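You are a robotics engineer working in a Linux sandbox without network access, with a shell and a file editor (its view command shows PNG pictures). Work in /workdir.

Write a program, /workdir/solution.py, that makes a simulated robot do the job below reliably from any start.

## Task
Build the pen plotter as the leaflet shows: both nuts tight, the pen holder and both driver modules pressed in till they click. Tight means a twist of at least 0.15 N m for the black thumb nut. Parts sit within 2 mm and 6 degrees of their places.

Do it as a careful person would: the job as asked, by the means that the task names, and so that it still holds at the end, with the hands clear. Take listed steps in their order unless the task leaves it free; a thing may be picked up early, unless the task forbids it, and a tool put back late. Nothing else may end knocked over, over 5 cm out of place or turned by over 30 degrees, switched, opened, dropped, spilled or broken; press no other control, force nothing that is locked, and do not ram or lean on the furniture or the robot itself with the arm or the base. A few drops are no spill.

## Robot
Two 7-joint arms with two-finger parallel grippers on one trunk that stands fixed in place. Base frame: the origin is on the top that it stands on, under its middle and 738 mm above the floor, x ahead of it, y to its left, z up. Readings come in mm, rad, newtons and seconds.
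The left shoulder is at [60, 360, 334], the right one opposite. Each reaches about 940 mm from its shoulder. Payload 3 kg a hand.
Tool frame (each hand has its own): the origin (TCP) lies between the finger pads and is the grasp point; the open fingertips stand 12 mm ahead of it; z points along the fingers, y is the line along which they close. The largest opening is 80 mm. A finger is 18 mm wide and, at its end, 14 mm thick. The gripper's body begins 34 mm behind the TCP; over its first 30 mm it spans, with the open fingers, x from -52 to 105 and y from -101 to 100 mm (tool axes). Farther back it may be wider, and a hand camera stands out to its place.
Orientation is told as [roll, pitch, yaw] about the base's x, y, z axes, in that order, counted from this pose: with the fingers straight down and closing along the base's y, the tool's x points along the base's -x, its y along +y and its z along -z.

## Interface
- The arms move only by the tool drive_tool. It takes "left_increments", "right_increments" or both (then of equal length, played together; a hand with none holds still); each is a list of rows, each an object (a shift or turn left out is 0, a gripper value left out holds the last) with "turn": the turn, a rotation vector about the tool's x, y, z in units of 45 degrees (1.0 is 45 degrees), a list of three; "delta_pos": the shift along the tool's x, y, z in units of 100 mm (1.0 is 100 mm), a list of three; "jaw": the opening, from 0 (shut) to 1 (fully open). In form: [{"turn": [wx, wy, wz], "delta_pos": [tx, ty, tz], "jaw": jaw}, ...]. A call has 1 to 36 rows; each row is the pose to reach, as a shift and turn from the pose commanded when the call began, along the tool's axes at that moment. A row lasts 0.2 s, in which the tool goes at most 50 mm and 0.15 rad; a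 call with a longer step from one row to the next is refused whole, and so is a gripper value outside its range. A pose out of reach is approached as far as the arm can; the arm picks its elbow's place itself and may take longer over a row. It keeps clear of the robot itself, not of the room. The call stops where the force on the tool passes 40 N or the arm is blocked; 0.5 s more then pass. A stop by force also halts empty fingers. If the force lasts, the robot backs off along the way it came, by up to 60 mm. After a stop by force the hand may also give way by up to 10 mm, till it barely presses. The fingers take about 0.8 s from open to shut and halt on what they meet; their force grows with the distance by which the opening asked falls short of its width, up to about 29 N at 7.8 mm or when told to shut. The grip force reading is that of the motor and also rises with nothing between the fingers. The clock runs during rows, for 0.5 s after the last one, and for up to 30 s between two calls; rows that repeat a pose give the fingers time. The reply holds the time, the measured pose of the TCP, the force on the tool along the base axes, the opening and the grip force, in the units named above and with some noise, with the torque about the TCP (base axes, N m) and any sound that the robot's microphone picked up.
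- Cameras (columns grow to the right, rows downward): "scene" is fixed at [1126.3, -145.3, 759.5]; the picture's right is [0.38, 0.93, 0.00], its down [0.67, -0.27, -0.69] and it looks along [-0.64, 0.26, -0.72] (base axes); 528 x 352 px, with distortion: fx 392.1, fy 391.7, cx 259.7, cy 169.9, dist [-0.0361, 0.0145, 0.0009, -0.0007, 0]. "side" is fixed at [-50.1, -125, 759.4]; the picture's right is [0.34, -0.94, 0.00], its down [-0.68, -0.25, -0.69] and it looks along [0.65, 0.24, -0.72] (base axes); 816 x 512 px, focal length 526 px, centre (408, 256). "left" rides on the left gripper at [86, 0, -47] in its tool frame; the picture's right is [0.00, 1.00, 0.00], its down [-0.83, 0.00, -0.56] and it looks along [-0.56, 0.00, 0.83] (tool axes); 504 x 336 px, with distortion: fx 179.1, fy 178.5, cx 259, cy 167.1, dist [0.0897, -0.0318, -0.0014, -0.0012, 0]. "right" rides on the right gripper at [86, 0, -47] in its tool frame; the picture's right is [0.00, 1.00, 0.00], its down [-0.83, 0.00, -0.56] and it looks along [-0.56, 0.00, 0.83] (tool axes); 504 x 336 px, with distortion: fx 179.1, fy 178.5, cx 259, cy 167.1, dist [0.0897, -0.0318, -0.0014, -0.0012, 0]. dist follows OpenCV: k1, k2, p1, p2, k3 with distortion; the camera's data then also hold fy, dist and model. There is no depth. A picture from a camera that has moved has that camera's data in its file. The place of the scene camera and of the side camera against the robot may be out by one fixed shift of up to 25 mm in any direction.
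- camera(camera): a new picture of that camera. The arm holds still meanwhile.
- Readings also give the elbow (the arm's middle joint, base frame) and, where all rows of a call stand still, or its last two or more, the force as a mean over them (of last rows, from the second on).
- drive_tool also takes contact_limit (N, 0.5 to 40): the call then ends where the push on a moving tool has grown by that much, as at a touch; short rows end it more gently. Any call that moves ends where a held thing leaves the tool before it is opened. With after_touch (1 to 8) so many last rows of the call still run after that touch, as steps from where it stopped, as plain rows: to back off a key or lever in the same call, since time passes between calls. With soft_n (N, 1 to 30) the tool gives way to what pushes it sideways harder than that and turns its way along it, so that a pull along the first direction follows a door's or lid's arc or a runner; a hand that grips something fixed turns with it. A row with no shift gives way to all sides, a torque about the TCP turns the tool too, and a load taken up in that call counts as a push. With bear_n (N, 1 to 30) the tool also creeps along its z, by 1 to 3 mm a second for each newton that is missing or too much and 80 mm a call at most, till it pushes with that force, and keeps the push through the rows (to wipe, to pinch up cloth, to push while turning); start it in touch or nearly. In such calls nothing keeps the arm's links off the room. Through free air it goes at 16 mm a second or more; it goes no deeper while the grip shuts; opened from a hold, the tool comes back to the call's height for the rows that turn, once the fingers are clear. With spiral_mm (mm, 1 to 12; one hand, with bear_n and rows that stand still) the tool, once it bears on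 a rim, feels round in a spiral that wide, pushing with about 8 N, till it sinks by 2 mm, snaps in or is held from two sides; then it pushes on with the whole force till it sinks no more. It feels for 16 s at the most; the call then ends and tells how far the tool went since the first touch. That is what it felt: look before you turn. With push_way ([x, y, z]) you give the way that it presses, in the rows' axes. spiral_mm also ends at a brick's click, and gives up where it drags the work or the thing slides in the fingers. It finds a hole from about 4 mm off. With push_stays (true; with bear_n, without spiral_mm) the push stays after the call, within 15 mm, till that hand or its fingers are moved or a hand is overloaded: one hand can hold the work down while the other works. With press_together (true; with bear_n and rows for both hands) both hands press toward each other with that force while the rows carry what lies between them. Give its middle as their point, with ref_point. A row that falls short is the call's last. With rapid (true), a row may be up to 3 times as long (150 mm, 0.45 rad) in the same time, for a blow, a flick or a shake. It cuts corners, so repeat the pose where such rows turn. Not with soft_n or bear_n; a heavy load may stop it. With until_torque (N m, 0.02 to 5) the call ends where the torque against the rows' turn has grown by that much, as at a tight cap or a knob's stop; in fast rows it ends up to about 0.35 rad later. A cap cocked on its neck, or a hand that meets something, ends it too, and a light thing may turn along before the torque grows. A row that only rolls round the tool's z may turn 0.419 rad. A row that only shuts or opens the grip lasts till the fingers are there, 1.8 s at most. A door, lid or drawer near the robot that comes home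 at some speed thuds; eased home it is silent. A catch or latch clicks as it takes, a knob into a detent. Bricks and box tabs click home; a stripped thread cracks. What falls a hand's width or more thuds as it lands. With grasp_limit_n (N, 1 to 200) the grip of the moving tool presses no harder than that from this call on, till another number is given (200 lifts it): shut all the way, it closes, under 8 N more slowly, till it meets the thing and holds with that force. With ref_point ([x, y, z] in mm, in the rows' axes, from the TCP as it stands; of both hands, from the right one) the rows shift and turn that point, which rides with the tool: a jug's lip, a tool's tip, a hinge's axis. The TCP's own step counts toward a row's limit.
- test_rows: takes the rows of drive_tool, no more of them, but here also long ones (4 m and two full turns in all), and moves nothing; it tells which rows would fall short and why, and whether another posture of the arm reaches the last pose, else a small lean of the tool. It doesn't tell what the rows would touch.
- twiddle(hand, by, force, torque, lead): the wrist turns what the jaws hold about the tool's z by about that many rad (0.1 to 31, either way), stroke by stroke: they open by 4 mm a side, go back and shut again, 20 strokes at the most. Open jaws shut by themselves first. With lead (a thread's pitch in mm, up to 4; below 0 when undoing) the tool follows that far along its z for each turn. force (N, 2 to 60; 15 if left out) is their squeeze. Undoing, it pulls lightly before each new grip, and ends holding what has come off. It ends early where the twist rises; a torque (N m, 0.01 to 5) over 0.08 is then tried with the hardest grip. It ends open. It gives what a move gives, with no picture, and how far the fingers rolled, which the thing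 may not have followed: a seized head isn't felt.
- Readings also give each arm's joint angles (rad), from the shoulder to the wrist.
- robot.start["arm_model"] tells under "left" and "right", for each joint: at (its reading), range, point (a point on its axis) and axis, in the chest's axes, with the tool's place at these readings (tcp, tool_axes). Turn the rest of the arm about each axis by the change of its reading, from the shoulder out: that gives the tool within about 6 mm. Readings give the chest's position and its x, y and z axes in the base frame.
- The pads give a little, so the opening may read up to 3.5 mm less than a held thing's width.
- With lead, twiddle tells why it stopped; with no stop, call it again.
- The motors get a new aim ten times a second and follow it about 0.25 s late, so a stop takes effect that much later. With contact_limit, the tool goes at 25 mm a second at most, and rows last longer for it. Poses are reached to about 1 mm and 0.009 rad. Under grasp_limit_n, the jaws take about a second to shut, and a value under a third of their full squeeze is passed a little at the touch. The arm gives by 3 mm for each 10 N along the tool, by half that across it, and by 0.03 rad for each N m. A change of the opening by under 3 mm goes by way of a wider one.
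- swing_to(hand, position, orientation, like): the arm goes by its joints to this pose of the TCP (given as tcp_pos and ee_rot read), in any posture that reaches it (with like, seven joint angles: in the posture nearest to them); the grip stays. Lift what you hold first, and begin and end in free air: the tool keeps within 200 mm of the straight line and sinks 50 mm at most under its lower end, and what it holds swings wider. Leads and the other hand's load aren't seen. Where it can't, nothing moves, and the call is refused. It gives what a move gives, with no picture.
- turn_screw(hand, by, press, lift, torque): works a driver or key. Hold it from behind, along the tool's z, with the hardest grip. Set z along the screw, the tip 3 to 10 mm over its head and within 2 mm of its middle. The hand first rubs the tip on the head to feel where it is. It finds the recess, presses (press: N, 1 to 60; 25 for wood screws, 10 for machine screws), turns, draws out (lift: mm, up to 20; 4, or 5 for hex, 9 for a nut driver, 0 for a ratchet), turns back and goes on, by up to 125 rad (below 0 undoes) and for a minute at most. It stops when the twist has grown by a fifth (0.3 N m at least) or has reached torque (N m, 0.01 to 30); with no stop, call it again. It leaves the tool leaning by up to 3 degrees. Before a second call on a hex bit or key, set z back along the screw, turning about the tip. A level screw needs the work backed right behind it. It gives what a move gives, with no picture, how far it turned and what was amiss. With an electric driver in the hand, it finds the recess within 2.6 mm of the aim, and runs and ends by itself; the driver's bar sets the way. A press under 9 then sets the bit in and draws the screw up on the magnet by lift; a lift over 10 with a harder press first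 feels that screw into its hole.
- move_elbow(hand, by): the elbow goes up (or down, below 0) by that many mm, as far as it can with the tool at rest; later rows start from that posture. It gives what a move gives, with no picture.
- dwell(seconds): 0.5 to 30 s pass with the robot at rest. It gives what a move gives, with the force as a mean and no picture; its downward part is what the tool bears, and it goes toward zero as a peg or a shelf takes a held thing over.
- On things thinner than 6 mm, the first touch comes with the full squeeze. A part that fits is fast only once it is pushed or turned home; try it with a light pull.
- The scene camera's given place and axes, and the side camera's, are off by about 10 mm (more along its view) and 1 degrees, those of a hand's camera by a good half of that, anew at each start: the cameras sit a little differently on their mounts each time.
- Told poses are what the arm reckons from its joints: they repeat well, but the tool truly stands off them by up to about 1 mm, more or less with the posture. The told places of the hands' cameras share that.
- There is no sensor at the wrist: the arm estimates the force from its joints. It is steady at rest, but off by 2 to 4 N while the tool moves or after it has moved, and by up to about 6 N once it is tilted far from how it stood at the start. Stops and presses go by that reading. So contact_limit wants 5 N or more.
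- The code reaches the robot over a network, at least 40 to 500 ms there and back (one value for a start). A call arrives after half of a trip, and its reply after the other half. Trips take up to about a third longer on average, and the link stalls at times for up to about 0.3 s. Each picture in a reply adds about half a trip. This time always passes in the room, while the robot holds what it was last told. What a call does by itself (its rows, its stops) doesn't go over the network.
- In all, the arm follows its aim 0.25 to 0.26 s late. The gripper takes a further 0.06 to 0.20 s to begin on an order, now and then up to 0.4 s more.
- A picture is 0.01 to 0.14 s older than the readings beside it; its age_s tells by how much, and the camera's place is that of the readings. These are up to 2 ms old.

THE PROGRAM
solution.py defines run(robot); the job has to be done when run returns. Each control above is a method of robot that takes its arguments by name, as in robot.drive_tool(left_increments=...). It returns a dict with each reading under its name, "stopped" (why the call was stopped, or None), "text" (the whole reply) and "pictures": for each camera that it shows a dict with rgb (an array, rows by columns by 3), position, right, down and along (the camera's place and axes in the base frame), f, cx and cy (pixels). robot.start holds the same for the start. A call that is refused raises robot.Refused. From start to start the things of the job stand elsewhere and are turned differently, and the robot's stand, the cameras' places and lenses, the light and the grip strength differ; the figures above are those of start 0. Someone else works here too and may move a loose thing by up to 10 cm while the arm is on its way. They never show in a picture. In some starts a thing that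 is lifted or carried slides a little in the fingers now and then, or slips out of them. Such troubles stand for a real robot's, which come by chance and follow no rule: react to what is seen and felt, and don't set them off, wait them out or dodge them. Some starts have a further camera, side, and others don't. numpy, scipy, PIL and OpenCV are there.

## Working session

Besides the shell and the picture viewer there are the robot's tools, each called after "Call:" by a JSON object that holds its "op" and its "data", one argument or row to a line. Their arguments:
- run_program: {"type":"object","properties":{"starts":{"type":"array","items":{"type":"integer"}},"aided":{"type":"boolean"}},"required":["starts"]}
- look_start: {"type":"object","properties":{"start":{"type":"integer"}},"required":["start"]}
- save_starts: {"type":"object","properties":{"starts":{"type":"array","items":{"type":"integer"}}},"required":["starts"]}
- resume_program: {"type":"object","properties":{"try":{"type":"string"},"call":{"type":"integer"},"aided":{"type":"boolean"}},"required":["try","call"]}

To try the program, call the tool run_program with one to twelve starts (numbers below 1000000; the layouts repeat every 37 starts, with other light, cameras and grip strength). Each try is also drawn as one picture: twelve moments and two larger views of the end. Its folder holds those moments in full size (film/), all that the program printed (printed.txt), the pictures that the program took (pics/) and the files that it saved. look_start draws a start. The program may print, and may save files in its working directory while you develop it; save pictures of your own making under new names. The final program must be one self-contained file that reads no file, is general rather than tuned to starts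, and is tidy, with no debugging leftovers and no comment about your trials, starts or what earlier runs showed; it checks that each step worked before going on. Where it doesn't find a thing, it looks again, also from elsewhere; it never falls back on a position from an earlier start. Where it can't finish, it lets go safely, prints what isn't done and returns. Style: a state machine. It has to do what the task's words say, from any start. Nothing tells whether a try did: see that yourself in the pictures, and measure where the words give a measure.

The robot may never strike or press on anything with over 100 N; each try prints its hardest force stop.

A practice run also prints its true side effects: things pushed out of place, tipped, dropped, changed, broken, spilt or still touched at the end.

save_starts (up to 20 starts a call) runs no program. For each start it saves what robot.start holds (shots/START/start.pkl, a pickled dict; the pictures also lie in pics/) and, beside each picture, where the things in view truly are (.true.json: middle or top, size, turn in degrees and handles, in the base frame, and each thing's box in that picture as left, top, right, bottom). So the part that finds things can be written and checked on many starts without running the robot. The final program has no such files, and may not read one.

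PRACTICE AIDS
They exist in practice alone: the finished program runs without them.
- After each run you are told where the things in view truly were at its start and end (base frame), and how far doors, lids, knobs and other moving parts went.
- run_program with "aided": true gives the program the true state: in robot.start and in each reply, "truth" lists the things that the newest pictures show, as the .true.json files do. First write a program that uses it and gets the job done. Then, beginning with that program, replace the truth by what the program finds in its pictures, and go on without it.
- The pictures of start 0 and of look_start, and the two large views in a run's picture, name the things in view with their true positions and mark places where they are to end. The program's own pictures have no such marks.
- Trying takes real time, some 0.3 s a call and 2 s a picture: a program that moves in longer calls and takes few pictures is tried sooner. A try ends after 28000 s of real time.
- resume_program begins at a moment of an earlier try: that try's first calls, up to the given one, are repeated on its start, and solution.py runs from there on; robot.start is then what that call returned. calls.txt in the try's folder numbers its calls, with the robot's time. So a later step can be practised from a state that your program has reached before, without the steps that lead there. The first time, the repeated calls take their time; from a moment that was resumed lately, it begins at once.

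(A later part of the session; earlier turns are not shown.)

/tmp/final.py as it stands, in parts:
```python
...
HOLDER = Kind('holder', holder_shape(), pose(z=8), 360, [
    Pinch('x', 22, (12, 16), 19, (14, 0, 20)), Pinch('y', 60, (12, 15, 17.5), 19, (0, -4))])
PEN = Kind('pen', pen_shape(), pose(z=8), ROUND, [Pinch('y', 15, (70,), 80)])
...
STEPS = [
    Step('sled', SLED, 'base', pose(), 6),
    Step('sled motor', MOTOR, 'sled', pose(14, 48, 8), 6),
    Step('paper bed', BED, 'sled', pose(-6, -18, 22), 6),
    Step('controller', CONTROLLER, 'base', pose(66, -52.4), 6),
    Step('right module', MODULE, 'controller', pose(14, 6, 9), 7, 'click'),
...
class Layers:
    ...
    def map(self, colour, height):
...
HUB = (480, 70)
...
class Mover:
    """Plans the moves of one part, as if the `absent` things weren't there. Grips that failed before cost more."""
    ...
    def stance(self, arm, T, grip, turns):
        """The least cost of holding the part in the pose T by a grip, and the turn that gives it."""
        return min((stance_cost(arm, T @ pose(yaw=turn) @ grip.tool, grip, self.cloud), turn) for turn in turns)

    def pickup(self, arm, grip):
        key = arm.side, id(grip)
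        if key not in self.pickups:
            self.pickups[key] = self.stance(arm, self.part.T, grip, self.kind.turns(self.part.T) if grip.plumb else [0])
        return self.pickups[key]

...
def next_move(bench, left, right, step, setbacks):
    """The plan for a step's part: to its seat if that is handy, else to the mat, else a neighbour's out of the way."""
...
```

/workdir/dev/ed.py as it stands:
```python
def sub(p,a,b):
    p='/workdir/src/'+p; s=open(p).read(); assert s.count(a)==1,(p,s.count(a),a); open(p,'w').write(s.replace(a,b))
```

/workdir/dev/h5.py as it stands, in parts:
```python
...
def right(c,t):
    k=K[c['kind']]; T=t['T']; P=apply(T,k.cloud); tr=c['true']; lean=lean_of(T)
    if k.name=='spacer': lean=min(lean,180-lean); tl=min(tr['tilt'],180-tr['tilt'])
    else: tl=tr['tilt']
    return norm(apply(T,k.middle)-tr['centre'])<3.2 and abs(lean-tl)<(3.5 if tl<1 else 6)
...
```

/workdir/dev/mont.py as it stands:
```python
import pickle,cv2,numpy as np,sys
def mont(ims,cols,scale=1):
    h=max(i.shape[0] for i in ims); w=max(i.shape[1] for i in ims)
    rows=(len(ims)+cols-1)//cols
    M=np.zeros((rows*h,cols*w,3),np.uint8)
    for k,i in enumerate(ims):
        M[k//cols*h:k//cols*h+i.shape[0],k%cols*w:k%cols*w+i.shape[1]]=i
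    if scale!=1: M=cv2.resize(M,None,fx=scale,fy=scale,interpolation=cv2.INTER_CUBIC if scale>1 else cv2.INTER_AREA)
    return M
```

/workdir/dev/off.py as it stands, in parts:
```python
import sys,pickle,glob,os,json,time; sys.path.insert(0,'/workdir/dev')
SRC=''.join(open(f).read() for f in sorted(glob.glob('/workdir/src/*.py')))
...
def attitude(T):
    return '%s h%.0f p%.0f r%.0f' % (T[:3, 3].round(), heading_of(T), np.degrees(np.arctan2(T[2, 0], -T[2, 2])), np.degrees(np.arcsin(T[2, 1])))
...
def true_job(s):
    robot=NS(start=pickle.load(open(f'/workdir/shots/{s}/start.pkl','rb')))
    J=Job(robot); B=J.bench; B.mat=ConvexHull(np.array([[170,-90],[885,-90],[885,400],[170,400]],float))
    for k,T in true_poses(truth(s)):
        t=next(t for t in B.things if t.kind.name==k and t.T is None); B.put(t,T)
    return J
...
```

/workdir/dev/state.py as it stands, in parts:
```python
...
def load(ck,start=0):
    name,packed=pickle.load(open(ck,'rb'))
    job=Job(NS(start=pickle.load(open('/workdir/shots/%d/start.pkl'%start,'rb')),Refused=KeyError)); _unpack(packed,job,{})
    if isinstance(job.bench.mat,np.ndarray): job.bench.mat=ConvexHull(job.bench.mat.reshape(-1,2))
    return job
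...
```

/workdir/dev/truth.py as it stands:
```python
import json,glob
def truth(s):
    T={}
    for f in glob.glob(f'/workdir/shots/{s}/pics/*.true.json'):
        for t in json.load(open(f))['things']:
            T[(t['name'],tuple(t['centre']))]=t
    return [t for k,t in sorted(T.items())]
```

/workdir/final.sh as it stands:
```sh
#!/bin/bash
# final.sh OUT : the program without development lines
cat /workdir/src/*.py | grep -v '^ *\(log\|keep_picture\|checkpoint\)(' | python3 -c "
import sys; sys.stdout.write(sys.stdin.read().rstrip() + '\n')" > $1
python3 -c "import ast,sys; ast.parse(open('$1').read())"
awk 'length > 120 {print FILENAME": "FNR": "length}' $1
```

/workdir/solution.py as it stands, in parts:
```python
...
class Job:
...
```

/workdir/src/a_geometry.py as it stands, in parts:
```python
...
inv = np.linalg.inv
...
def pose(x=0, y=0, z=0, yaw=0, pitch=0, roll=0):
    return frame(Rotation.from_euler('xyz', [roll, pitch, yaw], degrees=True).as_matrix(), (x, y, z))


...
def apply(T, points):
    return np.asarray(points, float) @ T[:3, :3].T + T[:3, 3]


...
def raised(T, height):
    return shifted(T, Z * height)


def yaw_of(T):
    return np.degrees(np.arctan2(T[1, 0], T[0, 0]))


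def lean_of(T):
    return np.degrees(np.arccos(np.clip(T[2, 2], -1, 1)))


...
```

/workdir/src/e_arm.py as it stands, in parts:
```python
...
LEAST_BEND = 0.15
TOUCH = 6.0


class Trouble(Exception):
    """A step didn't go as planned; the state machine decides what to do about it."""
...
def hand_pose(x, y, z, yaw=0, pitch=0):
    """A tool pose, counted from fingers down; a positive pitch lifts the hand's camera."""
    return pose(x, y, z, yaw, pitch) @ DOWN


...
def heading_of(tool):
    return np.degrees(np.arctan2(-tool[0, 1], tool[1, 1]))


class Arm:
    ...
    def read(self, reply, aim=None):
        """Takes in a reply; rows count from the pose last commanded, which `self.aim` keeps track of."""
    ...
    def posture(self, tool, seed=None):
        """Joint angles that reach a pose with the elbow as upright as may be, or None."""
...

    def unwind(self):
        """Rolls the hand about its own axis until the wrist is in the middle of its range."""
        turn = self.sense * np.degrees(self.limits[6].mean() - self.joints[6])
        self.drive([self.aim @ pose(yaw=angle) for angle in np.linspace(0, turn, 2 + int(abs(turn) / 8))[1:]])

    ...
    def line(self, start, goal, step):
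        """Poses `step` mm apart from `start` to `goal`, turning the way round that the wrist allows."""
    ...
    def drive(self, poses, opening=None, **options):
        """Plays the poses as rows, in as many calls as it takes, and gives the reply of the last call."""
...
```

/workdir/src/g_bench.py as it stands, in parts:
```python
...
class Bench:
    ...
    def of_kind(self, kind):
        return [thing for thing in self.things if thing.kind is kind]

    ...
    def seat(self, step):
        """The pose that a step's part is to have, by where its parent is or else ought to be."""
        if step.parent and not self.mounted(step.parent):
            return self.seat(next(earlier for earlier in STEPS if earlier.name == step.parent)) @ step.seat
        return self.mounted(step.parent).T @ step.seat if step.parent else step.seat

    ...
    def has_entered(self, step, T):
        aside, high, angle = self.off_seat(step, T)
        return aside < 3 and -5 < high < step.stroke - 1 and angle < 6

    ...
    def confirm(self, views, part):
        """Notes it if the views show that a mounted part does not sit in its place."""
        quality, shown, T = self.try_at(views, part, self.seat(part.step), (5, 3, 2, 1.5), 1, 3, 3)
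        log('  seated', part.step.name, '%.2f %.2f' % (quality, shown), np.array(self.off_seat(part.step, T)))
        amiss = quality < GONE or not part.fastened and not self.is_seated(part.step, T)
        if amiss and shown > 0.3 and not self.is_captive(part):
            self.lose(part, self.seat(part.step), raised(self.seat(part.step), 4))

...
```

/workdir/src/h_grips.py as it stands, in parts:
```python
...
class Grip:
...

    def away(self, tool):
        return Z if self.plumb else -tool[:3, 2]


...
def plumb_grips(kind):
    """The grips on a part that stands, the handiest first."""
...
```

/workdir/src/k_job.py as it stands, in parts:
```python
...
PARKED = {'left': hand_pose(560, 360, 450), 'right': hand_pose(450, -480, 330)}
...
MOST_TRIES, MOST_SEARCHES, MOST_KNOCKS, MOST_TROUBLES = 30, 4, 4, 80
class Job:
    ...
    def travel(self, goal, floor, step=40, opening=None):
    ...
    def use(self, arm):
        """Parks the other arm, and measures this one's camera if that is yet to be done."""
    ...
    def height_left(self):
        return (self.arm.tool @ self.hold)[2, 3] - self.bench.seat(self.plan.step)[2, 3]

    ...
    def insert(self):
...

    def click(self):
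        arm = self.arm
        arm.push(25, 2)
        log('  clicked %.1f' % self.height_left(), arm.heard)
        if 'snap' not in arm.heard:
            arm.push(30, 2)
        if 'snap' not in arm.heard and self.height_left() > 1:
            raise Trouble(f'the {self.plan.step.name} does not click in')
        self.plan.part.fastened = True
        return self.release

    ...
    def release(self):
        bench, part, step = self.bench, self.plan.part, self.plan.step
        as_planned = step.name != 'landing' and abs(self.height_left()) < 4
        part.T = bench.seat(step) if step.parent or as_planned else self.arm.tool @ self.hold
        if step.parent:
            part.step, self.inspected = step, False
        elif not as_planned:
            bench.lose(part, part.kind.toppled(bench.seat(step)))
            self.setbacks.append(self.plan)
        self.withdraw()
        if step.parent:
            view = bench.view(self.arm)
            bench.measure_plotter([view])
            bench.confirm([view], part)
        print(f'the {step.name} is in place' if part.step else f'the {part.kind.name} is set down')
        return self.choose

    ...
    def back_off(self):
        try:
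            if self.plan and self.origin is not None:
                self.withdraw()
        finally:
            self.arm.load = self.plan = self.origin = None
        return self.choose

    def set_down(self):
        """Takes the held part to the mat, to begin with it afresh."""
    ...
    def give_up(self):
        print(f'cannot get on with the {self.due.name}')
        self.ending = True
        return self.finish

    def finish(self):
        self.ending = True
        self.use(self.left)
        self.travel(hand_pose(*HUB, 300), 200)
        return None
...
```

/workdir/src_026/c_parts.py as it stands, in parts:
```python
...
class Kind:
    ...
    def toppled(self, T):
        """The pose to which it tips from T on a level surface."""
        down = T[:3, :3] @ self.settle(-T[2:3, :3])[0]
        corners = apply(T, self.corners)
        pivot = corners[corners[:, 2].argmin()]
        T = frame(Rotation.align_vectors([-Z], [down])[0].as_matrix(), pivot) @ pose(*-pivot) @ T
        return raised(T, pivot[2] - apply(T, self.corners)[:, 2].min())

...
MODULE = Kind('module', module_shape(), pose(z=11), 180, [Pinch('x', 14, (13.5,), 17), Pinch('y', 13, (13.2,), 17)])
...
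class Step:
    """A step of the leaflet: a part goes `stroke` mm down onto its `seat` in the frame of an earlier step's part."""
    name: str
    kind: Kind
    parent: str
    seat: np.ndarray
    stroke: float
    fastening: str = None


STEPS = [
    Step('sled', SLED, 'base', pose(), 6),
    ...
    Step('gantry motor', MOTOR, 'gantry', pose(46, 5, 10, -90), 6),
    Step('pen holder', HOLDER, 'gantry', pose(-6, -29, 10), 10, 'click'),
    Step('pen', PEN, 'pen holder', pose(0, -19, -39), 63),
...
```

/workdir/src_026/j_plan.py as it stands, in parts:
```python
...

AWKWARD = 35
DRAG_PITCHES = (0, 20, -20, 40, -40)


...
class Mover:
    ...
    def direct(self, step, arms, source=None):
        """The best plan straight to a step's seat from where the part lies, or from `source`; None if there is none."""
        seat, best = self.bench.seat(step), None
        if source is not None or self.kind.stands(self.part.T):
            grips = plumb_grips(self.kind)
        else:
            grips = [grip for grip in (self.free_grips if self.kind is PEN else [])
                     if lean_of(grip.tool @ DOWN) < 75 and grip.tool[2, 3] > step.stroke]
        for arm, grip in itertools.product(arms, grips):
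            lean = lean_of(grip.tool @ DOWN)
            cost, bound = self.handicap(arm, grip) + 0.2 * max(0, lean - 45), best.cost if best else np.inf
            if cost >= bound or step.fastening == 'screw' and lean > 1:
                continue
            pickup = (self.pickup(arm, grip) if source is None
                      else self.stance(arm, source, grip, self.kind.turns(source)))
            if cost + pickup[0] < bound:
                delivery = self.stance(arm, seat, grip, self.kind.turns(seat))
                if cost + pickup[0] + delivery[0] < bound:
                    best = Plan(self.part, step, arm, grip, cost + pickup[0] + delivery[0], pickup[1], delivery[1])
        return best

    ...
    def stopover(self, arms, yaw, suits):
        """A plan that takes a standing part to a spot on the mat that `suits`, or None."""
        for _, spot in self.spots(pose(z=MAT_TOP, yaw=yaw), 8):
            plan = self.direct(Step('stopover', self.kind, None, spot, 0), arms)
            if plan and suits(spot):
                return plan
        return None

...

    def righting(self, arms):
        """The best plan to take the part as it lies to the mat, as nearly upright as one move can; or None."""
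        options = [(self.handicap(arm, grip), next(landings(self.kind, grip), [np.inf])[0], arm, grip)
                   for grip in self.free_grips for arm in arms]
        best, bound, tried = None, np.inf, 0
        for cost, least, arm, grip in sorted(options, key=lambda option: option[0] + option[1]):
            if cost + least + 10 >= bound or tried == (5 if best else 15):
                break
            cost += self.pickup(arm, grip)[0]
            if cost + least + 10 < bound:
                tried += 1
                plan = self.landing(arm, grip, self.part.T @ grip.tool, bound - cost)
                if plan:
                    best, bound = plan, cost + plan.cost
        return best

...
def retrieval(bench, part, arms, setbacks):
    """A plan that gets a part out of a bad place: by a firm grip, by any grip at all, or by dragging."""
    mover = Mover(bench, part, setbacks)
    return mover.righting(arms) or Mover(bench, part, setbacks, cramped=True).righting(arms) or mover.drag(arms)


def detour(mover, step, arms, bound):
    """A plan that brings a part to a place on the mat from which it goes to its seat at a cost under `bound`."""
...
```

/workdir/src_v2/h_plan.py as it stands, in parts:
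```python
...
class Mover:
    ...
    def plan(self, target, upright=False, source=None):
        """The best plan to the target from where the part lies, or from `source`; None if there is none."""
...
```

```bash
cd /workdir; grep -rh "clicked" runs/0*/ --include=log.txt | sed 's/^ *//' | awk '{print ($3==""?"NONE":$3)}' | sort | uniq -c; grep -r "clicked" runs/0*/ --include=log.txt | grep -v snap | head
cat > dev/hg.py <<'EOF'
from off import *
for s in map(int,sys.argv[1:]):
    J=true_job(s); B=J.bench
    for step in STEPS:
        if step.kind is HOLDER:
            p=next_move(B,J.left,J.right,step,[]); g=p.grip.tool
            tip=apply(g,(0,0,8))
            print(s,p.step.name,p.arm.side,'cost %.0f w %.0f h%.0f p%.0f'%(p.cost,p.grip.width,heading_of(g),np.degrees(np.arcsin(g[2,0]))),'tcp',g[:3,3],'pad',tip,flush=True)
            break
        part=next(t for t in B.of_kind(step.kind) if not t.step)
        part.T=B.seat(step); part.step=step
EOF
cd dev; export OMP_NUM_THREADS=1 OPENBLAS_NUM_THREADS=1; nproc; seq 0 36 | timeout 200 xargs -P $(nproc) -n 5 python3 hg.py | sort -n
```

```text
     11 NONE
     41 snap
runs/013_start1/log.txt:  clicked -0.8
runs/013_start1/log.txt:  clicked -0.2
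runs/014_start1/log.txt:  clicked -2.2
runs/015_start2/log.txt:  clicked -0.4
runs/015_start2/log.txt:  clicked -0.7
runs/015_start2/log.txt:  clicked -1.5
runs/015_start3/log.txt:  clicked -0.1
runs/015_start3/log.txt:  clicked -0.5
runs/015_start3/log.txt:  clicked -1.8
runs/015_start4/log.txt:  clicked -0.8
1
0 pen holder left cost 15 w 22 h90 p26 tcp [ 0.   17.88 26.95] pad [ 0.   14.37 19.76]
1 pen holder left cost 15 w 22 h90 p19 tcp [ 0.   22.56 26.44] pad [-0.   19.96 18.87]
2 pen holder left cost 15 w 22 h90 p26 tcp [ 0.   17.88 26.95] pad [ 0.   14.37 19.76]
3 pen holder left cost 14 w 22 h90 p26 tcp [ 0.   17.88 26.95] pad [ 0.   14.37 19.76]
4 pen holder left cost 15 w 22 h90 p26 tcp [ 0.   17.88 26.95] pad [ 0.   14.37 19.76]
5 pen holder left cost 18 w 22 h90 p34 tcp [ 0.   19.57 27.26] pad [ 0.   15.1  20.63]
6 pen holder left cost 15 w 22 h90 p26 tcp [ 0.   17.88 26.95] pad [ 0.   14.37 19.76]
7 pen holder left cost 34 w 22 h90 p13 tcp [ 0.   22.5  29.83] pad [ 0.   20.7  22.03]
8 pen holder left cost 40 w 22 h-90 p42 tcp [  0.   -11.05  31.27] pad [ 0.   -5.7  25.33]
9 pen holder left cost 15 w 22 h90 p26 tcp [ 0.   17.88 26.95] pad [ 0.   14.37 19.76]
10 pen holder left cost 14 w 22 h90 p26 tcp [ 0.   17.88 26.95] pad [ 0.   14.37 19.76]
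11 pen holder left cost 38 w 22 h90 p13 tcp [ 0.   22.5  29.83] pad [ 0.   20.7  22.03]
12 pen holder left cost 17 w 60 h-0 p-13 tcp [-5.58  0.   25.83] pad [-3.78  0.   18.03]
13 pen holder left cost 15 w 22 h90 p26 tcp [ 0.   17.88 26.95] pad [ 0.   14.37 19.76]
14 pen holder left cost 15 w 22 h90 p26 tcp [ 0.   17.88 26.95] pad [ 0.   14.37 19.76]
15 pen holder left cost 16 w 60 h-0 p-13 tcp [-5.58  0.   25.83] pad [-3.78  0.   18.03]
16 pen holder left cost 15 w 22 h90 p26 tcp [ 0.   17.88 26.95] pad [ 0.   14.37 19.76]
17 pen holder left cost 39 w 22 h-90 p42 tcp [  0.   -11.05  31.27] pad [ 0.   -5.7  25.33]
18 pen holder left cost 15 w 22 h90 p26 tcp [ 0.   17.88 26.95] pad [ 0.   14.37 19.76]
19 pen holder left cost 18 w 22 h90 p19 tcp [ 0.   22.56 26.44] pad [-0.   19.96 18.87]
20 pen holder left cost 15 w 22 h90 p26 tcp [ 0.   17.88 26.95] pad [ 0.   14.37 19.76]
21 pen holder left cost 15 w 22 h90 p26 tcp [ 0.   17.88 26.95] pad [ 0.   14.37 19.76]
22 pen holder left cost 38 w 22 h-90 p42 tcp [  0.   -11.05  31.27] pad [ 0.   -5.7  25.33]
23 pen holder left cost 17 w 22 h90 p19 tcp [ 0.   22.56 26.44] pad [-0.   19.96 18.87]
24 pen holder left cost 26 w 22 h90 p26 tcp [ 0.   23.88 26.95] pad [ 0.   20.37 19.76]
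25 pen holder left cost 15 w 22 h90 p26 tcp [ 0.   17.88 26.95] pad [ 0.   14.37 19.76]
26 pen holder left cost 14 w 22 h90 p26 tcp [ 0.   17.88 26.95] pad [ 0.   14.37 19.76]
27 pen holder left cost 40 w 22 h-90 p42 tcp [  0.   -11.05  31.27] pad [ 0.   -5.7  25.33]
28 pen holder left cost 31 w 22 h90 p13 tcp [ 0.   22.5  29.83] pad [ 0.   20.7  22.03]
29 pen holder left cost 15 w 22 h90 p26 tcp [ 0.   17.88 26.95] pad [ 0.   14.37 19.76]
30 pen holder left cost 14 w 22 h90 p26 tcp [ 0.   17.88 26.95] pad [ 0.   14.37 19.76]
31 pen holder left cost 32 w 22 h90 p13 tcp [ 0.   22.5  29.83] pad [ 0.   20.7  22.03]
32 pen holder left cost 15 w 22 h90 p26 tcp [ 0.   17.88 26.95] pad [ 0.   14.37 19.76]
33 pen holder left cost 17 w 60 h-0 p-13 tcp [-5.58  0.   25.83] pad [-3.78  0.   18.03]
34 pen holder left cost 14 w 22 h90 p26 tcp [ 0.   17.88 26.95] pad [ 0.   14.37 19.76]
35 pen holder left cost 15 w 22 h90 p26 tcp [ 0.   17.88 26.95] pad [ 0.   14.37 19.76]
36 pen holder left cost 31 w 60 h-180 p19 tcp [-3.59 -0.   29.44] pad [-0.99 -0.   21.87]
```

```bash
cd /workdir; grep -A14 "^plan.*holder" runs/02[5-7]*/log.txt | grep -i "plan\|clicked\|left \|pushed" | cut -c1-220 | head -30
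cat > dev/hg2.py <<'EOF'
from off import *
for s in map(int,sys.argv[1:]):
    J=true_job(s); B=J.bench
    for step in STEPS:
        if step.kind is HOLDER: break
        part=next(t for t in B.of_kind(step.kind) if not t.step)
        part.T=B.seat(step); part.step=step
    part=B.of_kind(HOLDER)[0]; m=Mover(B,part,[]); seat=B.seat(step)
    print('start',s,'holder',part.T[:3,3],'%.0f'%yaw_of(part.T),'seat',seat[:3,3],'%.0f'%yaw_of(seat), 'pen', apply(inv(part.T),B.of_kind(PEN)[0].T[:3,3]))
    rows=[]
    for g in plumb_grips(HOLDER):
        a=m.pickup(J.left,g)[0]; b=m.stance(J.left,seat,g,[0])[0] if a<np.inf else np.nan
        if a<np.inf: rows.append((g.cost+a+b,'w%.0f h%.0f p%.0f'%(g.width,heading_of(g.tool),np.degrees(np.arcsin(g.tool[2,0]))),apply(g.tool,(0,0,8)),'%.0f %.0f %.0f'%(g.cost,a,b)))
    for r in sorted(rows,key=lambda r:r[0])[:14]: print('  ',*r)
EOF
cd dev; export OMP_NUM_THREADS=1 OPENBLAS_NUM_THREADS=1; timeout 200 python3 hg2.py 22 8 17 27
```

```text
runs/025_start13/log.txt:plan 15 left holder pen holder w 22 [ 0.   17.88 26.95] turns 0 0 from [760. 212.  35.] h69 p26 r-0 to [513. 190. 119.] h102 p26 r-0 lean 0 -> 0
runs/025_start13/log.txt:plan 5 left holder pen holder w 22 [ 0. 14. 24.] turns 0 0 from [676. 166.  24.] h-90 p11 r0 to [514. 187. 116.] h-78 p0 r-0 lean 11 -> 0
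runs/025_start13/log.txt-  #557 t=1334 move_elbow hand=left by=200 [675.4 154.6  94.3] [0.2 0.1 0.1] F [-2.9 -1.6  0.1] gap 80.1 left hand out of reach, approached as far as the arm can: row 1
runs/025_start14/log.txt:plan 15 left holder pen holder w 22 [ 0.   17.88 26.95] turns 0 0 from [755. 244.  35.] h99 p26 r-0 to [527. 206. 119.] h87 p26 r-0 lean 0 -> 0
runs/025_start16/log.txt:plan 15 left holder pen holder w 22 [ 0.   17.88 26.95] turns 0 0 from [749. 248.  35.] h90 p26 r-0 to [547. 177. 119.] h87 p26 r-0 lean 0 -> 0
runs/025_start16/log.txt-  #490 t=1149 move_elbow hand=left by=200 [601.1 190.3 142.9] [-0.1  7.  -3.2] F [ 0.2  1.5 -1. ] gap 28.1 left hand out of reach, approached as far as the arm can: row 1
runs/025_start16/log.txt:plan 17 left holder landing w 22 [ 0.   -2.02 16.59] turns 0 0 from [706. 226.  34.] h-132 p-15 r0 to [380.  60.  28.] h-60 p55 r0 lean 90 -> 20
runs/025_start16/log.txt-  #519 t=1238 move_elbow hand=left by=200 [702.7 222.6 116.9] [0.3 0.  0.1] F [-0.2  1.5  0.1] gap 79.9 left hand out of reach, approached as far as the arm can: row 1
runs/025_start16/log.txt:plan 2 left holder pen holder w 22 [ 0. 14. 24.] turns 0 0 from [374.  71.  24.] h-59 p11 r0 to [548. 174. 116.] h-93 p0 r0 lean 11 -> 0
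runs/026_start10/log.txt:plan 14 left holder pen holder w 22 [ 0.   17.88 26.95] turns 0 0 from [748. 221.  35.] h80 p26 r-0 to [529. 202. 119.] h83 p26 r-0 lean 0 -> 0
runs/026_start9/log.txt:plan 15 left holder pen holder w 22 [ 0.   17.88 26.95] turns 0 0 from [714. 226.  35.] h93 p26 r-0 to [524. 169. 119.] h91 p26 r-0 lean 0 -> 0
start 22 holder [696. 184.   8.] 20 seat [511.97 145.79  92.  ] 2 pen [52.46 -2.07  0.  ]
   37.92362809133683 w22 h-90 p42 [ 0.   -5.7  25.33] 28 8 1
start 8 holder [714. 178.   8.] 1 seat [544.94 176.58  92.  ] 4 pen [51.96 -2.91  0.  ]
   40.12706749205013 w22 h-90 p42 [ 0.   -5.7  25.33] 28 11 1
start 17 holder [738. 181.   8.] 7 seat [555.08 155.42  92.  ] -4 pen [52.1  -2.37  0.  ]
   39.4118123933924 w22 h-90 p42 [ 0.   -5.7  25.33] 28 10 1
start 27 holder [707. 184.   8.] 1 seat [524.98 175.9   92.  ] 1 pen [51.96 -2.91  0.  ]
   40.18706749205038 w22 h-90 p42 [ 0.   -5.7  25.33] 28 11 1
```

```bash
cd /workdir; cp -r src src_028b; cat > /tmp/e1.py <<'EOF'
import sys; sys.path.insert(0,'/workdir/dev')
from ed import sub
sub('c_parts.py','''    """A step of the leaflet: a part goes `stroke` mm down onto its `seat` in the frame of an earlier step's part."""
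''','''    """A step of the leaflet: a part goes `stroke` mm down onto its `seat` in the frame of an earlier step's part.
    One that clicks in does so at its `peg`."""
''')
sub('c_parts.py','''    fastening: str = None

''','''    fastening: str = None
    peg: tuple = (0, 0, 0)

''')
sub('c_parts.py',"pose(-6, -29, 10), 10, 'click'),","pose(-6, -29, 10), 10, 'click', (0, 23, 0)),")
sub('h_grips.py','''    def away(self, tool):
''','''    def lever(self, point):
        """The lever by which an upright push at a point of the part would turn it between the pads."""
        return abs(np.cross(apply(self.tool, 8 * Z) - point, self.tool[:3, 1])[2])

    def away(self, tool):
''')
sub('j_plan.py','''AWKWARD = 35
''','''AWKWARD = 35
LONGEST_LEVER = 15
''')
sub('j_plan.py','''            if cost >= bound or step.fastening == 'screw' and lean > 1:
                continue
''','''            unfit = {'screw': lean > 1, 'click': grip.lever(step.peg) > LONGEST_LEVER}.get(step.fastening)
            if cost >= bound or unfit:
                continue
''')
sub('j_plan.py','''    def righting(self, arms):
''','''    def righting(self, arms, grips=None):
''')
sub('j_plan.py','''                   for grip in self.free_grips for arm in arms]''','''                   for grip in grips or self.free_grips for arm in arms]''')
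sub('j_plan.py','''        return mover.righting(arms)
    return mover.stopover(''','''        return mover.righting(arms)
    if part.kind is HOLDER and bound == np.inf:
        return mover.righting(arms, plumb_grips(HOLDER))
    return mover.stopover(''')
sub('k_job.py','''    def click(self):
        arm = self.arm
''','''    def click(self):
        """Presses the part home. Only one that was in its socket when it was gripped may have clicked before."""
        arm, step = self.arm, self.plan.step
''')
sub('k_job.py','''        if 'snap' not in arm.heard and self.height_left() > 1:
            raise Trouble(f'the {self.plan.step.name} does not click in')
''','''        if 'snap' not in arm.heard and (self.height_left() > 1 or not self.bench.has_entered(step, self.origin)):
            raise Trouble(f'the {step.name} does not click in')
''')
sub('k_job.py','''            bench.confirm([view], part)
        print(f'the {step.name} is in place' if part.step else f'the {part.kind.name} is set down')
''','''            bench.confirm([view], part)
            print(f'the {step.name} is {"in place" if part.step else "not in place yet"}')
''')
sub('k_job.py','''            self.arm.load = self.plan = self.origin = None
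        return self.choose
''','''            self.arm.load = self.plan = self.origin = None
        self.arm.straighten(PARKED[self.arm.side])
        return self.choose
''')
sub('k_job.py','''        self.ending = True
        self.use(self.left)
        self.travel(hand_pose(*HUB, 300), 200)
        return None
''','''        self.ending = True
        self.tries['finish'] += 1
        if self.tries['finish'] <= MOST_KNOCKS:
            self.use(self.left)
            self.travel(hand_pose(*HUB, 300), 200)
        return None
''')
sub('e_arm.py','''    def unwind(self):
''','''    def straighten(self, place):
        """If the joints are far from the posture that the plans count on, lifts the hand and swings it to a place."""
        planned = self.posture(self.tool)
        if planned is None or np.abs(planned - self.joints).max() > 1.5:
            self.drive(self.line(self.aim, raised(self.aim, max(0, SWING_HEIGHT + 30 - self.aim[2, 3])), 20))
            if self.tool[2, 3] > SWING_HEIGHT:
                self.read(self.robot.swing_to(hand=self.side, position=place[:3, 3].tolist(), orientation=[0, 0, 0],
                                              like=self.posture(place).tolist()))

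    def unwind(self):
''')
sub('e_arm.py','''TOUCH = 6.0
''','''SWING_HEIGHT = 300
TOUCH = 6.0
''')
EOF
python3 /tmp/e1.py; cat > dev/hg.py <<'EOF'
from off import *
for s in map(int,sys.argv[1:]):
    J=true_job(s); B=J.bench
    for step in STEPS:
        if step.kind is HOLDER:
          for n in range(3):
            t0=time.time(); p=next_move(B,J.left,J.right,step,[]); g=p.grip.tool
            tip=apply(g,(0,0,8))
            print(s,p.part.kind.name,p.step.name,p.arm.side,'%.0fs cost %.0f w %.0f h%.0f p%.0f'%(time.time()-t0,p.cost,p.grip.width,heading_of(g),np.degrees(np.arcsin(g[2,0]))),'pad',tip,'to',attitude(B.seat(p.step)@g),'lean %.0f'%lean_of(B.seat(p.step)),'low %.1f'%apply(B.seat(p.step),HOLDER.corners)[:,2].min(),flush=True)
            if p.step is step: break
            p.part.T=p.part.kind.toppled(p.step.seat)
          break
        part=next(t for t in B.of_kind(step.kind) if not t.step)
        part.T=B.seat(step); part.step=step
print([round(g.lever((0,0,0)),1) for g in plumb_grips(MODULE)], J.left.posture(PARKED['left']), J.right.posture(PARKED['right']))
EOF
cd dev; export OMP_NUM_THREADS=1 OPENBLAS_NUM_THREADS=1; timeout 250 python3 hg.py 22 8 17 27 11 12 36 0
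```

```text
22 holder landing left 4s cost 7 w 22 h-90 p42 pad [ 0.   -5.7  25.33] to [393.  -8.  27.] h-30 p55 r-0 lean 13 low 2.0
22 holder pen holder left 0s cost 2 w 22 h-90 p0 pad [ 0. 14. 16.] to [511. 160. 116.] h-88 p0 r0 lean 0 low 92.0
8 holder landing left 6s cost 6 w 22 h-90 p42 pad [ 0.   -5.7  25.33] to [560. -15.  27.] h-90 p55 r-0 lean 13 low 2.0
8 holder pen holder left 0s cost 3 w 22 h-90 p0 pad [ 0. 14. 16.] to [544. 191. 116.] h-86 p0 r0 lean 0 low 92.0
17 holder landing left 4s cost 7 w 22 h-90 p42 pad [ 0.   -5.7  25.33] to [453.  -8.  27.] h-30 p55 r-0 lean 13 low 2.0
17 holder pen holder left 0s cost 2 w 22 h-90 p0 pad [ 0. 14. 16.] to [556. 169. 116.] h-94 p0 r0 lean 0 low 92.0
27 holder landing left 5s cost 7 w 22 h-90 p42 pad [ 0.   -5.7  25.33] to [468. -13.  27.] h-60 p55 r-0 lean 13 low 2.0
27 holder pen holder left 0s cost 2 w 22 h-90 p0 pad [ 0. 14. 16.] to [525. 190. 116.] h-89 p0 r0 lean 0 low 92.0
11 holder pen holder left 2s cost 38 w 22 h90 p13 pad [ 0.   20.7  22.03] to [545. 203. 122.] h78 p13 r0 lean 0 low 92.0
12 holder pen holder left 2s cost 17 w 60 h-0 p-13 pad [-3.78  0.   18.03] to [513. 185. 118.] h6 p-13 r0 lean 0 low 92.0
36 holder pen holder left 3s cost 31 w 60 h-180 p19 pad [-0.99 -0.   21.87] to [530. 162. 121.] h-178 p19 r0 lean 0 low 92.0
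0 holder pen holder left 1s cost 15 w 22 h90 p26 pad [ 0.   14.37 19.76] to [547. 237. 119.] h92 p26 r0 lean 0 low 92.0
[np.float64(0.0), np.float64(0.0), np.float64(0.2), np.float64(0.2), np.float64(0.2), np.float64(0.2), np.float64(0.6), np.float64(0.5), np.float64(1.2), np.float64(1.1), np.float64(0.6), np.float64(0.5), np.float64(2.1), np.float64(1.9), np.float64(1.2), np.float64(1.1), np.float64(3.5), np.float64(3.3), np.float64(2.1), np.float64(1.9), np.float64(5.2), np.float64(5.0)] [-0.   -0.2   0.    1.99  0.    1.35 -0.  ] [-0.3  -0.42  0.    2.51  0.    1.05 -0.3 ]
```

```bash
cd /workdir; ./final.sh /workdir/solution.py; python3 dev/lint.py solution.py | grep -v "self" ; python3 -c "
import solution as s, pickle
from types import SimpleNamespace as NS
import numpy as np
r=NS(start=pickle.load(open('shots/3/start.pkl','rb')))
J=s.Job(r)
for a in (J.left,J.right):
    print(a.posture(a.tool).round(2),a.joints); a.straighten(s.PARKED[a.side])
"; cp solution.py final_029.py
```

```text
undefined []
[ 0.1  -0.4  -0.    2.58  0.    0.97  0.1 ] [ 0.049 -0.403  0.052  2.581  0.024  0.965  0.082]
[ 0.5  -0.1   0.    2.15  0.    1.08  0.5 ] [ 0.405 -0.098  0.091  2.154  0.01   1.086  0.49 ]
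```

Call:
{"op": "run_program", "data": {
  "starts": [62,63,64,65,66,67,68,69,70,71,72,73]
}}

```text
start 62: the program ran to its end; ended at 1163 s after 391 calls; force stops 0; side effects: none; picture: runs/029_start62/film.png
truly, at the start (base frame, mm): plotter base middle [553.0, 107.0, 51.0], turned -1.0 degrees; bed sled middle [388.0, 153.0, 16.0], turned -11.0 degrees; paper bed middle [335.0, 7.0, 7.0], turned -5.0 degrees; plotter gantry middle [493.0, -39.0, 12.0], turned -1.0 degrees; sled motor middle [297.0, 157.0, 11.0], turned 1.0 degrees; spacer tube middle [247.0, 246.0, 34.0], turned 17.0 degrees; sled motor middle [238.0, 25.0, 11.0], turned -11.0 degrees; spacer tube middle [247.0, 94.0, 34.0], turned -11.0 degrees; controller board middle [694.0, -31.0, 10.0], turned 39.0 degrees; plotter pen middle [772.0, 182.0, 56.0], turned 1.0 degrees; black thumb nut middle [787.0, 27.0, 10.0], turned 4.0 degrees; black thumb nut middle [805.0, -33.0, 10.0], turned -33.0 degrees; driver module middle [722.0, 89.0, 22.0], turned 1.0 degrees; driver module middle [770.0, 90.0, 22.0], turned 1.0 degrees; pen holder middle [720.0, 183.0, 20.0], turned 1.0 degrees; pen plotter leaflet middle [563.0, 444.0, 135.0], turned 11.0 degrees
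truly, at the end (base frame, mm): plotter base middle [551.0, 108.0, 51.0], turned -1.0 degrees; bed sled middle [551.0, 108.0, 32.0], turned -1.0 degrees; paper bed middle [545.0, 91.0, 45.0], turned -1.0 degrees; plotter gantry middle [551.0, 138.0, 92.0], turned 0.0 degrees; sled motor middle [565.0, 131.0, 35.0], turned -1.0 degrees; spacer tube middle [639.0, 137.0, 50.0], turned 32.0 degrees; sled motor middle [572.0, 143.0, 101.0], turned -91.0 degrees; spacer tube middle [463.0, 139.0, 50.0], turned 4.0 degrees; controller board middle [616.0, 55.0, 26.0], turned -1.0 degrees; plotter pen middle [545.0, 90.0, 100.0], turned 1.0 degrees; black thumb nut middle [463.0, 139.0, 99.0], turned -133.0 degrees; black thumb nut middle [639.0, 137.0, 99.0], turned 103.0 degrees; driver module middle [603.0, 62.0, 38.0], turned -1.0 degrees; driver module middle [631.0, 61.0, 38.0], turned 179.0 degrees; pen holder middle [545.0, 107.0, 104.0], turned 0.0 degrees; plotter parts rack middle [744.0, 152.0, 22.0], turned 1.0 degrees
the sled is in place
the sled motor is in place
the paper bed is in place
the controller is in place
the right module is in place
the left module is in place
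approach: the left hand finds no clear way
the left spacer is in place
the right spacer is in place
the gantry is in place
the left nut is in place
the right nut is in place
the gantry motor is in place
the pen holder is in place
the pen is in place
the plotter is built

start 63: the simulator could not run this start; take another

start 64: the simulator could not run this start; take another

start 65: the simulator could not run this start; take another

start 66: the simulator could not run this start; take another

start 67: the program ran to its end; ended at 1503 s after 454 calls; force stops 0; side effects: none; picture: runs/029_start67/film.png
truly, at the start (base frame, mm): plotter base middle [518.0, 134.0, 51.0], turned -1.0 degrees; bed sled middle [332.0, 189.0, 16.0], turned 6.0 degrees; paper bed middle [351.0, 63.0, 7.0], turned -3.0 degrees; plotter gantry middle [510.0, -31.0, 12.0], turned 8.0 degrees; sled motor middle [270.0, -1.0, 11.0], turned -3.0 degrees; spacer tube middle [235.0, 150.0, 34.0], turned 2.0 degrees; sled motor middle [220.0, 26.0, 11.0], turned 6.0 degrees; spacer tube middle [244.0, 106.0, 34.0], turned 5.0 degrees; controller board middle [721.0, -33.0, 10.0], turned -27.0 degrees; plotter pen middle [773.0, 181.0, 56.0], turned -29.0 degrees; black thumb nut middle [856.0, 98.0, 10.0], turned 26.0 degrees; black thumb nut middle [812.0, -61.0, 10.0], turned 27.0 degrees; driver module middle [682.0, 126.0, 22.0], turned -29.0 degrees; driver module middle [724.0, 103.0, 22.0], turned -29.0 degrees; pen holder middle [728.0, 209.0, 20.0], turned -29.0 degrees; pen plotter leaflet middle [529.0, 422.0, 135.0], turned 2.0 degrees
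truly, at the end (base frame, mm): plotter base middle [517.0, 134.0, 51.0], turned -1.0 degrees; bed sled middle [517.0, 134.0, 32.0], turned -1.0 degrees; paper bed middle [511.0, 116.0, 45.0], turned -1.0 degrees; plotter gantry middle [518.0, 164.0, 92.0], turned -1.0 degrees; sled motor middle [532.0, 157.0, 35.0], turned -1.0 degrees; spacer tube middle [605.0, 163.0, 50.0], turned 17.0 degrees; sled motor middle [538.0, 168.0, 101.0], turned -91.0 degrees; spacer tube middle [430.0, 165.0, 50.0], turned 20.0 degrees; controller board middle [583.0, 81.0, 26.0], turned -1.0 degrees; plotter pen middle [510.0, 116.0, 101.0], turned -26.0 degrees; black thumb nut middle [429.0, 165.0, 99.0], turned 1.0 degrees; black thumb nut middle [605.0, 163.0, 99.0], turned 179.0 degrees; driver module middle [569.0, 87.0, 38.0], turned 179.0 degrees; driver module middle [597.0, 87.0, 38.0], turned 179.0 degrees; pen holder middle [511.0, 133.0, 106.0], turned -2.0 degrees; plotter parts rack middle [733.0, 169.0, 22.0], turned -29.0 degrees
the sled is in place
searching for the motor
the sled motor is in place
the paper bed is in place
the controller is in place
the right module is in place
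the left module is in place
the left spacer is in place
the right spacer is in place
the gantry is in place
the left nut is in place
the right nut is in place
the gantry motor is in place
the pen holder is in place
the pen is not in place yet
searching for the pen
lift: the pen does not come free
searching for the pen
the pen is in place
the plotter is built

start 68: the simulator could not run this start; take another

start 69: the simulator could not run this start; take another

start 70: the simulator could not run this start; take another

start 71: the program ran to its end; ended at 1502 s after 445 calls; force stops 0; side effects: none; picture: runs/029_start71/film.png
truly, at the start (base frame, mm): plotter base middle [540.0, 153.0, 51.0], turned -1.0 degrees; bed sled middle [354.0, 195.0, 16.0], turned 21.0 degrees; paper bed middle [345.0, -1.0, 7.0], turned -14.0 degrees; plotter gantry middle [503.0, -7.0, 12.0], turned -5.0 degrees; sled motor middle [280.0, -3.0, 11.0], turned 4.0 degrees; spacer tube middle [230.0, 101.0, 34.0], turned -21.0 degrees; sled motor middle [206.0, -2.0, 11.0], turned -25.0 degrees; spacer tube middle [261.0, 185.0, 34.0], turned 3.0 degrees; controller board middle [665.0, 4.0, 10.0], turned 24.0 degrees; plotter pen middle [824.0, 199.0, 56.0], turned -18.0 degrees; black thumb nut middle [741.0, -67.0, 10.0], turned -22.0 degrees; black thumb nut middle [897.0, 76.0, 8.0], turned 11.0 degrees; driver module middle [746.0, 128.0, 22.0], turned -18.0 degrees; driver module middle [792.0, 113.0, 22.0], turned -18.0 degrees; pen holder middle [775.0, 217.0, 20.0], turned -18.0 degrees; pen plotter leaflet middle [474.0, 430.0, 135.0], turned 10.0 degrees
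truly, at the end (base frame, mm): plotter base middle [540.0, 154.0, 51.0], turned -1.0 degrees; bed sled middle [540.0, 154.0, 32.0], turned -1.0 degrees; paper bed middle [534.0, 136.0, 45.0], turned -1.0 degrees; plotter gantry middle [541.0, 184.0, 92.0], turned -1.0 degrees; sled motor middle [554.0, 177.0, 35.0], turned -2.0 degrees; spacer tube middle [453.0, 185.0, 50.0], turned -5.0 degrees; sled motor middle [562.0, 189.0, 101.0], turned -91.0 degrees; spacer tube middle [629.0, 182.0, 50.0], turned -40.0 degrees; controller board middle [605.0, 101.0, 26.0], turned -1.0 degrees; plotter pen middle [535.0, 136.0, 99.0], turned -18.0 degrees; black thumb nut middle [452.0, 185.0, 99.0], turned -53.0 degrees; black thumb nut middle [628.0, 182.0, 99.0], turned -150.0 degrees; driver module middle [592.0, 107.0, 38.0], turned -1.0 degrees; driver module middle [620.0, 107.0, 38.0], turned 179.0 degrees; pen holder middle [535.0, 154.0, 103.0], turned 0.0 degrees; pen plotter leaflet middle [474.0, 430.0, 135.0], turned 10.0 degrees
searching for the sled
the sled is in place
the sled motor is in place
the paper bed is in place
the controller is in place
the right module is in place
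the left module is in place
the left spacer is in place
carry: the spacer has left the fingers
searching for the spacer
searching for the spacer
the right spacer is in place
the gantry is in place
the left nut is in place
the right nut is in place
the gantry motor is in place
the pen holder is in place
the pen is in place
the plotter is built

start 72: the program ran to its end; ended at 1200 s after 362 calls; force stops 0; side effects: none; picture: runs/029_start72/film.png
truly, at the start (base frame, mm): plotter base middle [569.0, 158.0, 51.0], turned 1.0 degrees; bed sled middle [383.0, 203.0, 16.0], turned -11.0 degrees; paper bed middle [341.0, -32.0, 7.0], turned 23.0 degrees; plotter gantry middle [550.0, 25.0, 12.0], turned 3.0 degrees; sled motor middle [269.0, 31.0, 11.0], turned 8.0 degrees; spacer tube middle [279.0, 132.0, 34.0], turned 38.0 degrees; sled motor middle [225.0, 144.0, 11.0], turned 11.0 degrees; spacer tube middle [213.0, 208.0, 34.0], turned -18.0 degrees; controller board middle [700.0, -16.0, 10.0], turned -6.0 degrees; plotter pen middle [791.0, 236.0, 56.0], turned 3.0 degrees; black thumb nut middle [765.0, 56.0, 10.0], turned -28.0 degrees; black thumb nut middle [812.0, 43.0, 10.0], turned -19.0 degrees; driver module middle [744.0, 142.0, 22.0], turned 3.0 degrees; driver module middle [792.0, 144.0, 22.0], turned 3.0 degrees; pen holder middle [739.0, 236.0, 20.0], turned 3.0 degrees; pen plotter leaflet middle [558.0, 427.0, 135.0], turned -3.0 degrees
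truly, at the end (base frame, mm): plotter base middle [568.0, 158.0, 51.0], turned 1.0 degrees; bed sled middle [568.0, 157.0, 32.0], turned 1.0 degrees; paper bed middle [562.0, 139.0, 45.0], turned 1.0 degrees; plotter gantry middle [567.0, 187.0, 92.0], turned 1.0 degrees; sled motor middle [581.0, 180.0, 35.0], turned 2.0 degrees; spacer tube middle [478.0, 186.0, 50.0], turned 53.0 degrees; sled motor middle [588.0, 193.0, 101.0], turned -89.0 degrees; spacer tube middle [655.0, 189.0, 50.0], turned -3.0 degrees; controller board middle [635.0, 107.0, 26.0], turned 1.0 degrees; plotter pen middle [562.0, 139.0, 99.0], turned 8.0 degrees; black thumb nut middle [479.0, 186.0, 99.0], turned -50.0 degrees; black thumb nut middle [655.0, 189.0, 99.0], turned -44.0 degrees; driver module middle [621.0, 113.0, 38.0], turned 1.0 degrees; driver module middle [649.0, 113.0, 38.0], turned -179.0 degrees; pen holder middle [562.0, 157.0, 103.0], turned 1.0 degrees; pen plotter leaflet middle [558.0, 427.0, 135.0], turned -3.0 degrees
the sled is in place
the sled motor is in place
the paper bed is in place
the controller is in place
the right module is in place
the left module is in place
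the left spacer is in place
approach: the left hand finds no clear way
the right spacer is in place
the gantry is in place
the left nut is in place
the right nut is in place
the gantry motor is in place
the pen holder is in place
the pen is in place
the plotter is built

start 73: the simulator could not run this start; take another
```

```bash
cd /workdir; ls -la --time-style=full-iso runs | tail -14; for d in runs/029_*; do echo $d $(ls $d | tr '\n' ' ') $(wc -l < $d/calls.txt 2>/dev/null); done; tail -100 runs/029_start67/calls.txt | cut -c1-250
```

```text
drwxr-xr-x  4 agent agent 4096 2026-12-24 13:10:32.999305129 +0000 028_start60
drwxr-xr-x  4 agent agent 4096 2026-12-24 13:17:53.099285364 +0000 028_start61
drwxr-xr-x  4 agent agent 4096 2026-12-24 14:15:27.171130246 +0000 029_start62
drwxr-xr-x  4 agent agent 4096 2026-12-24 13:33:51.971242303 +0000 029_start63
drwxr-xr-x  4 agent agent 4096 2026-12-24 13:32:44.771245320 +0000 029_start64
drwxr-xr-x  4 agent agent 4096 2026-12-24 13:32:31.775245904 +0000 029_start65
drwxr-xr-x  4 agent agent 4096 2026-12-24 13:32:36.271245702 +0000 029_start66
drwxr-xr-x  4 agent agent 4096 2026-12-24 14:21:45.395113260 +0000 029_start67
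drwxr-xr-x  4 agent agent 4096 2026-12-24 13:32:30.019245983 +0000 029_start68
drwxr-xr-x  4 agent agent 4096 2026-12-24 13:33:44.787242625 +0000 029_start69
drwxr-xr-x  4 agent agent 4096 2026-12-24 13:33:57.123242071 +0000 029_start70
drwxr-xr-x  4 agent agent 4096 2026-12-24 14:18:36.887121726 +0000 029_start71
drwxr-xr-x  4 agent agent 4096 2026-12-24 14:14:30.619132786 +0000 029_start72
drwxr-xr-x  4 agent agent 4096 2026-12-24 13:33:46.339242555 +0000 029_start73
runs/029_start62 calls.txt film film.png pics printed.txt solution.py 391
runs/029_start63 pics printed.txt solution.py
runs/029_start64 pics printed.txt solution.py
runs/029_start65 pics printed.txt solution.py
runs/029_start66 pics printed.txt solution.py
runs/029_start67 calls.txt film film.png pics printed.txt solution.py 454
runs/029_start68 pics printed.txt solution.py
runs/029_start69 pics printed.txt solution.py
runs/029_start70 pics printed.txt solution.py
runs/029_start71 calls.txt film film.png pics printed.txt solution.py 445
runs/029_start72 calls.txt film film.png pics printed.txt solution.py 362
runs/029_start73 pics printed.txt solution.py
355 1230.0 s drive_tool
356 1231.4 s drive_tool
357 1231.7 s camera
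358 1240.2 s drive_tool
359 1241.6 s drive_tool
360 1241.9 s camera
361 1244.1 s drive_tool
362 1244.4 s camera
363 1246.0 s drive_tool
364 1248.3 s drive_tool
365 1249.5 s drive_tool
366 1249.8 s camera
367 1251.6 s drive_tool
368 1256.2 s drive_tool
369 1256.5 s camera
370 1258.5 s drive_tool
371 1258.9 s camera
372 1260.5 s drive_tool
373 1263.5 s drive_tool
374 1266.3 s drive_tool
375 1268.0 s drive_tool
376 1269.6 s drive_tool
377 1271.0 s drive_tool
378 1271.3 s camera
379 1281.0 s drive_tool
380 1281.3 s camera
381 1282.7 s drive_tool
382 1283.0 s camera
383 1285.0 s drive_tool
384 1287.7 s drive_tool
385 1288.9 s drive_tool
386 1289.4 s camera
387 1292.2 s drive_tool
388 1296.9 s drive_tool
389 1297.4 s camera
390 1299.7 s drive_tool
391 1300.0 s camera
392 1301.7 s drive_tool
393 1304.6 s drive_tool
394 1304.9 s camera
395 1309.8 s drive_tool
396 1311.1 s drive_tool
397 1313.0 s drive_tool
398 1313.3 s camera
399 1315.8 s drive_tool
400 1316.2 s camera
401 1324.5 s drive_tool
402 1324.8 s camera
403 1330.7 s drive_tool
404 1331.0 s camera
405 1345.2 s drive_tool
406 1345.5 s camera
407 1351.5 s drive_tool
408 1351.8 s camera
409 1359.3 s drive_tool
410 1359.7 s camera
411 1373.8 s drive_tool
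412 1374.4 s camera
413 1376.0 s drive_tool
414 1376.3 s camera
415 1378.3 s drive_tool
416 1381.0 s drive_tool
417 1382.4 s drive_tool
418 1382.8 s camera
419 1385.7 s drive_tool
420 1387.4 s drive_tool
421 1389.0 s drive_tool
422 1391.5 s drive_tool
423 1391.8 s camera
424 1400.2 s drive_tool
425 1400.5 s camera
426 1406.4 s drive_tool
427 1406.8 s camera
428 1420.4 s drive_tool
429 1420.7 s camera
430 1426.8 s drive_tool
431 1427.1 s camera
432 1434.6 s drive_tool
433 1435.0 s camera
434 1452.7 s drive_tool
435 1453.6 s camera
436 1455.2 s drive_tool
437 1455.5 s camera
438 1457.5 s drive_tool
439 1460.1 s drive_tool
440 1461.4 s drive_tool
441 1461.8 s camera
442 1463.6 s drive_tool
443 1463.9 s camera
444 1466.0 s drive_tool
445 1467.8 s drive_tool
446 1468.1 s camera
447 1472.3 s drive_tool
448 1472.7 s camera
449 1481.0 s drive_tool
450 1481.3 s camera
451 1487.2 s drive_tool
452 1487.6 s camera
453 1498.2 s drive_tool
454 1502.7 s drive_toolbash: runs/029_start63/calls.txt: No such file or directory
bash: runs/029_start64/calls.txt: No such file or directory
bash: runs/029_start65/calls.txt: No such file or directory
bash: runs/029_start66/calls.txt: No such file or directory
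bash: runs/029_start68/calls.txt: No such file or directory
bash: runs/029_start69/calls.txt: No such file or directory
bash: runs/029_start70/calls.txt: No such file or directory
bash: runs/029_start73/calls.txt: No such file or directory
```

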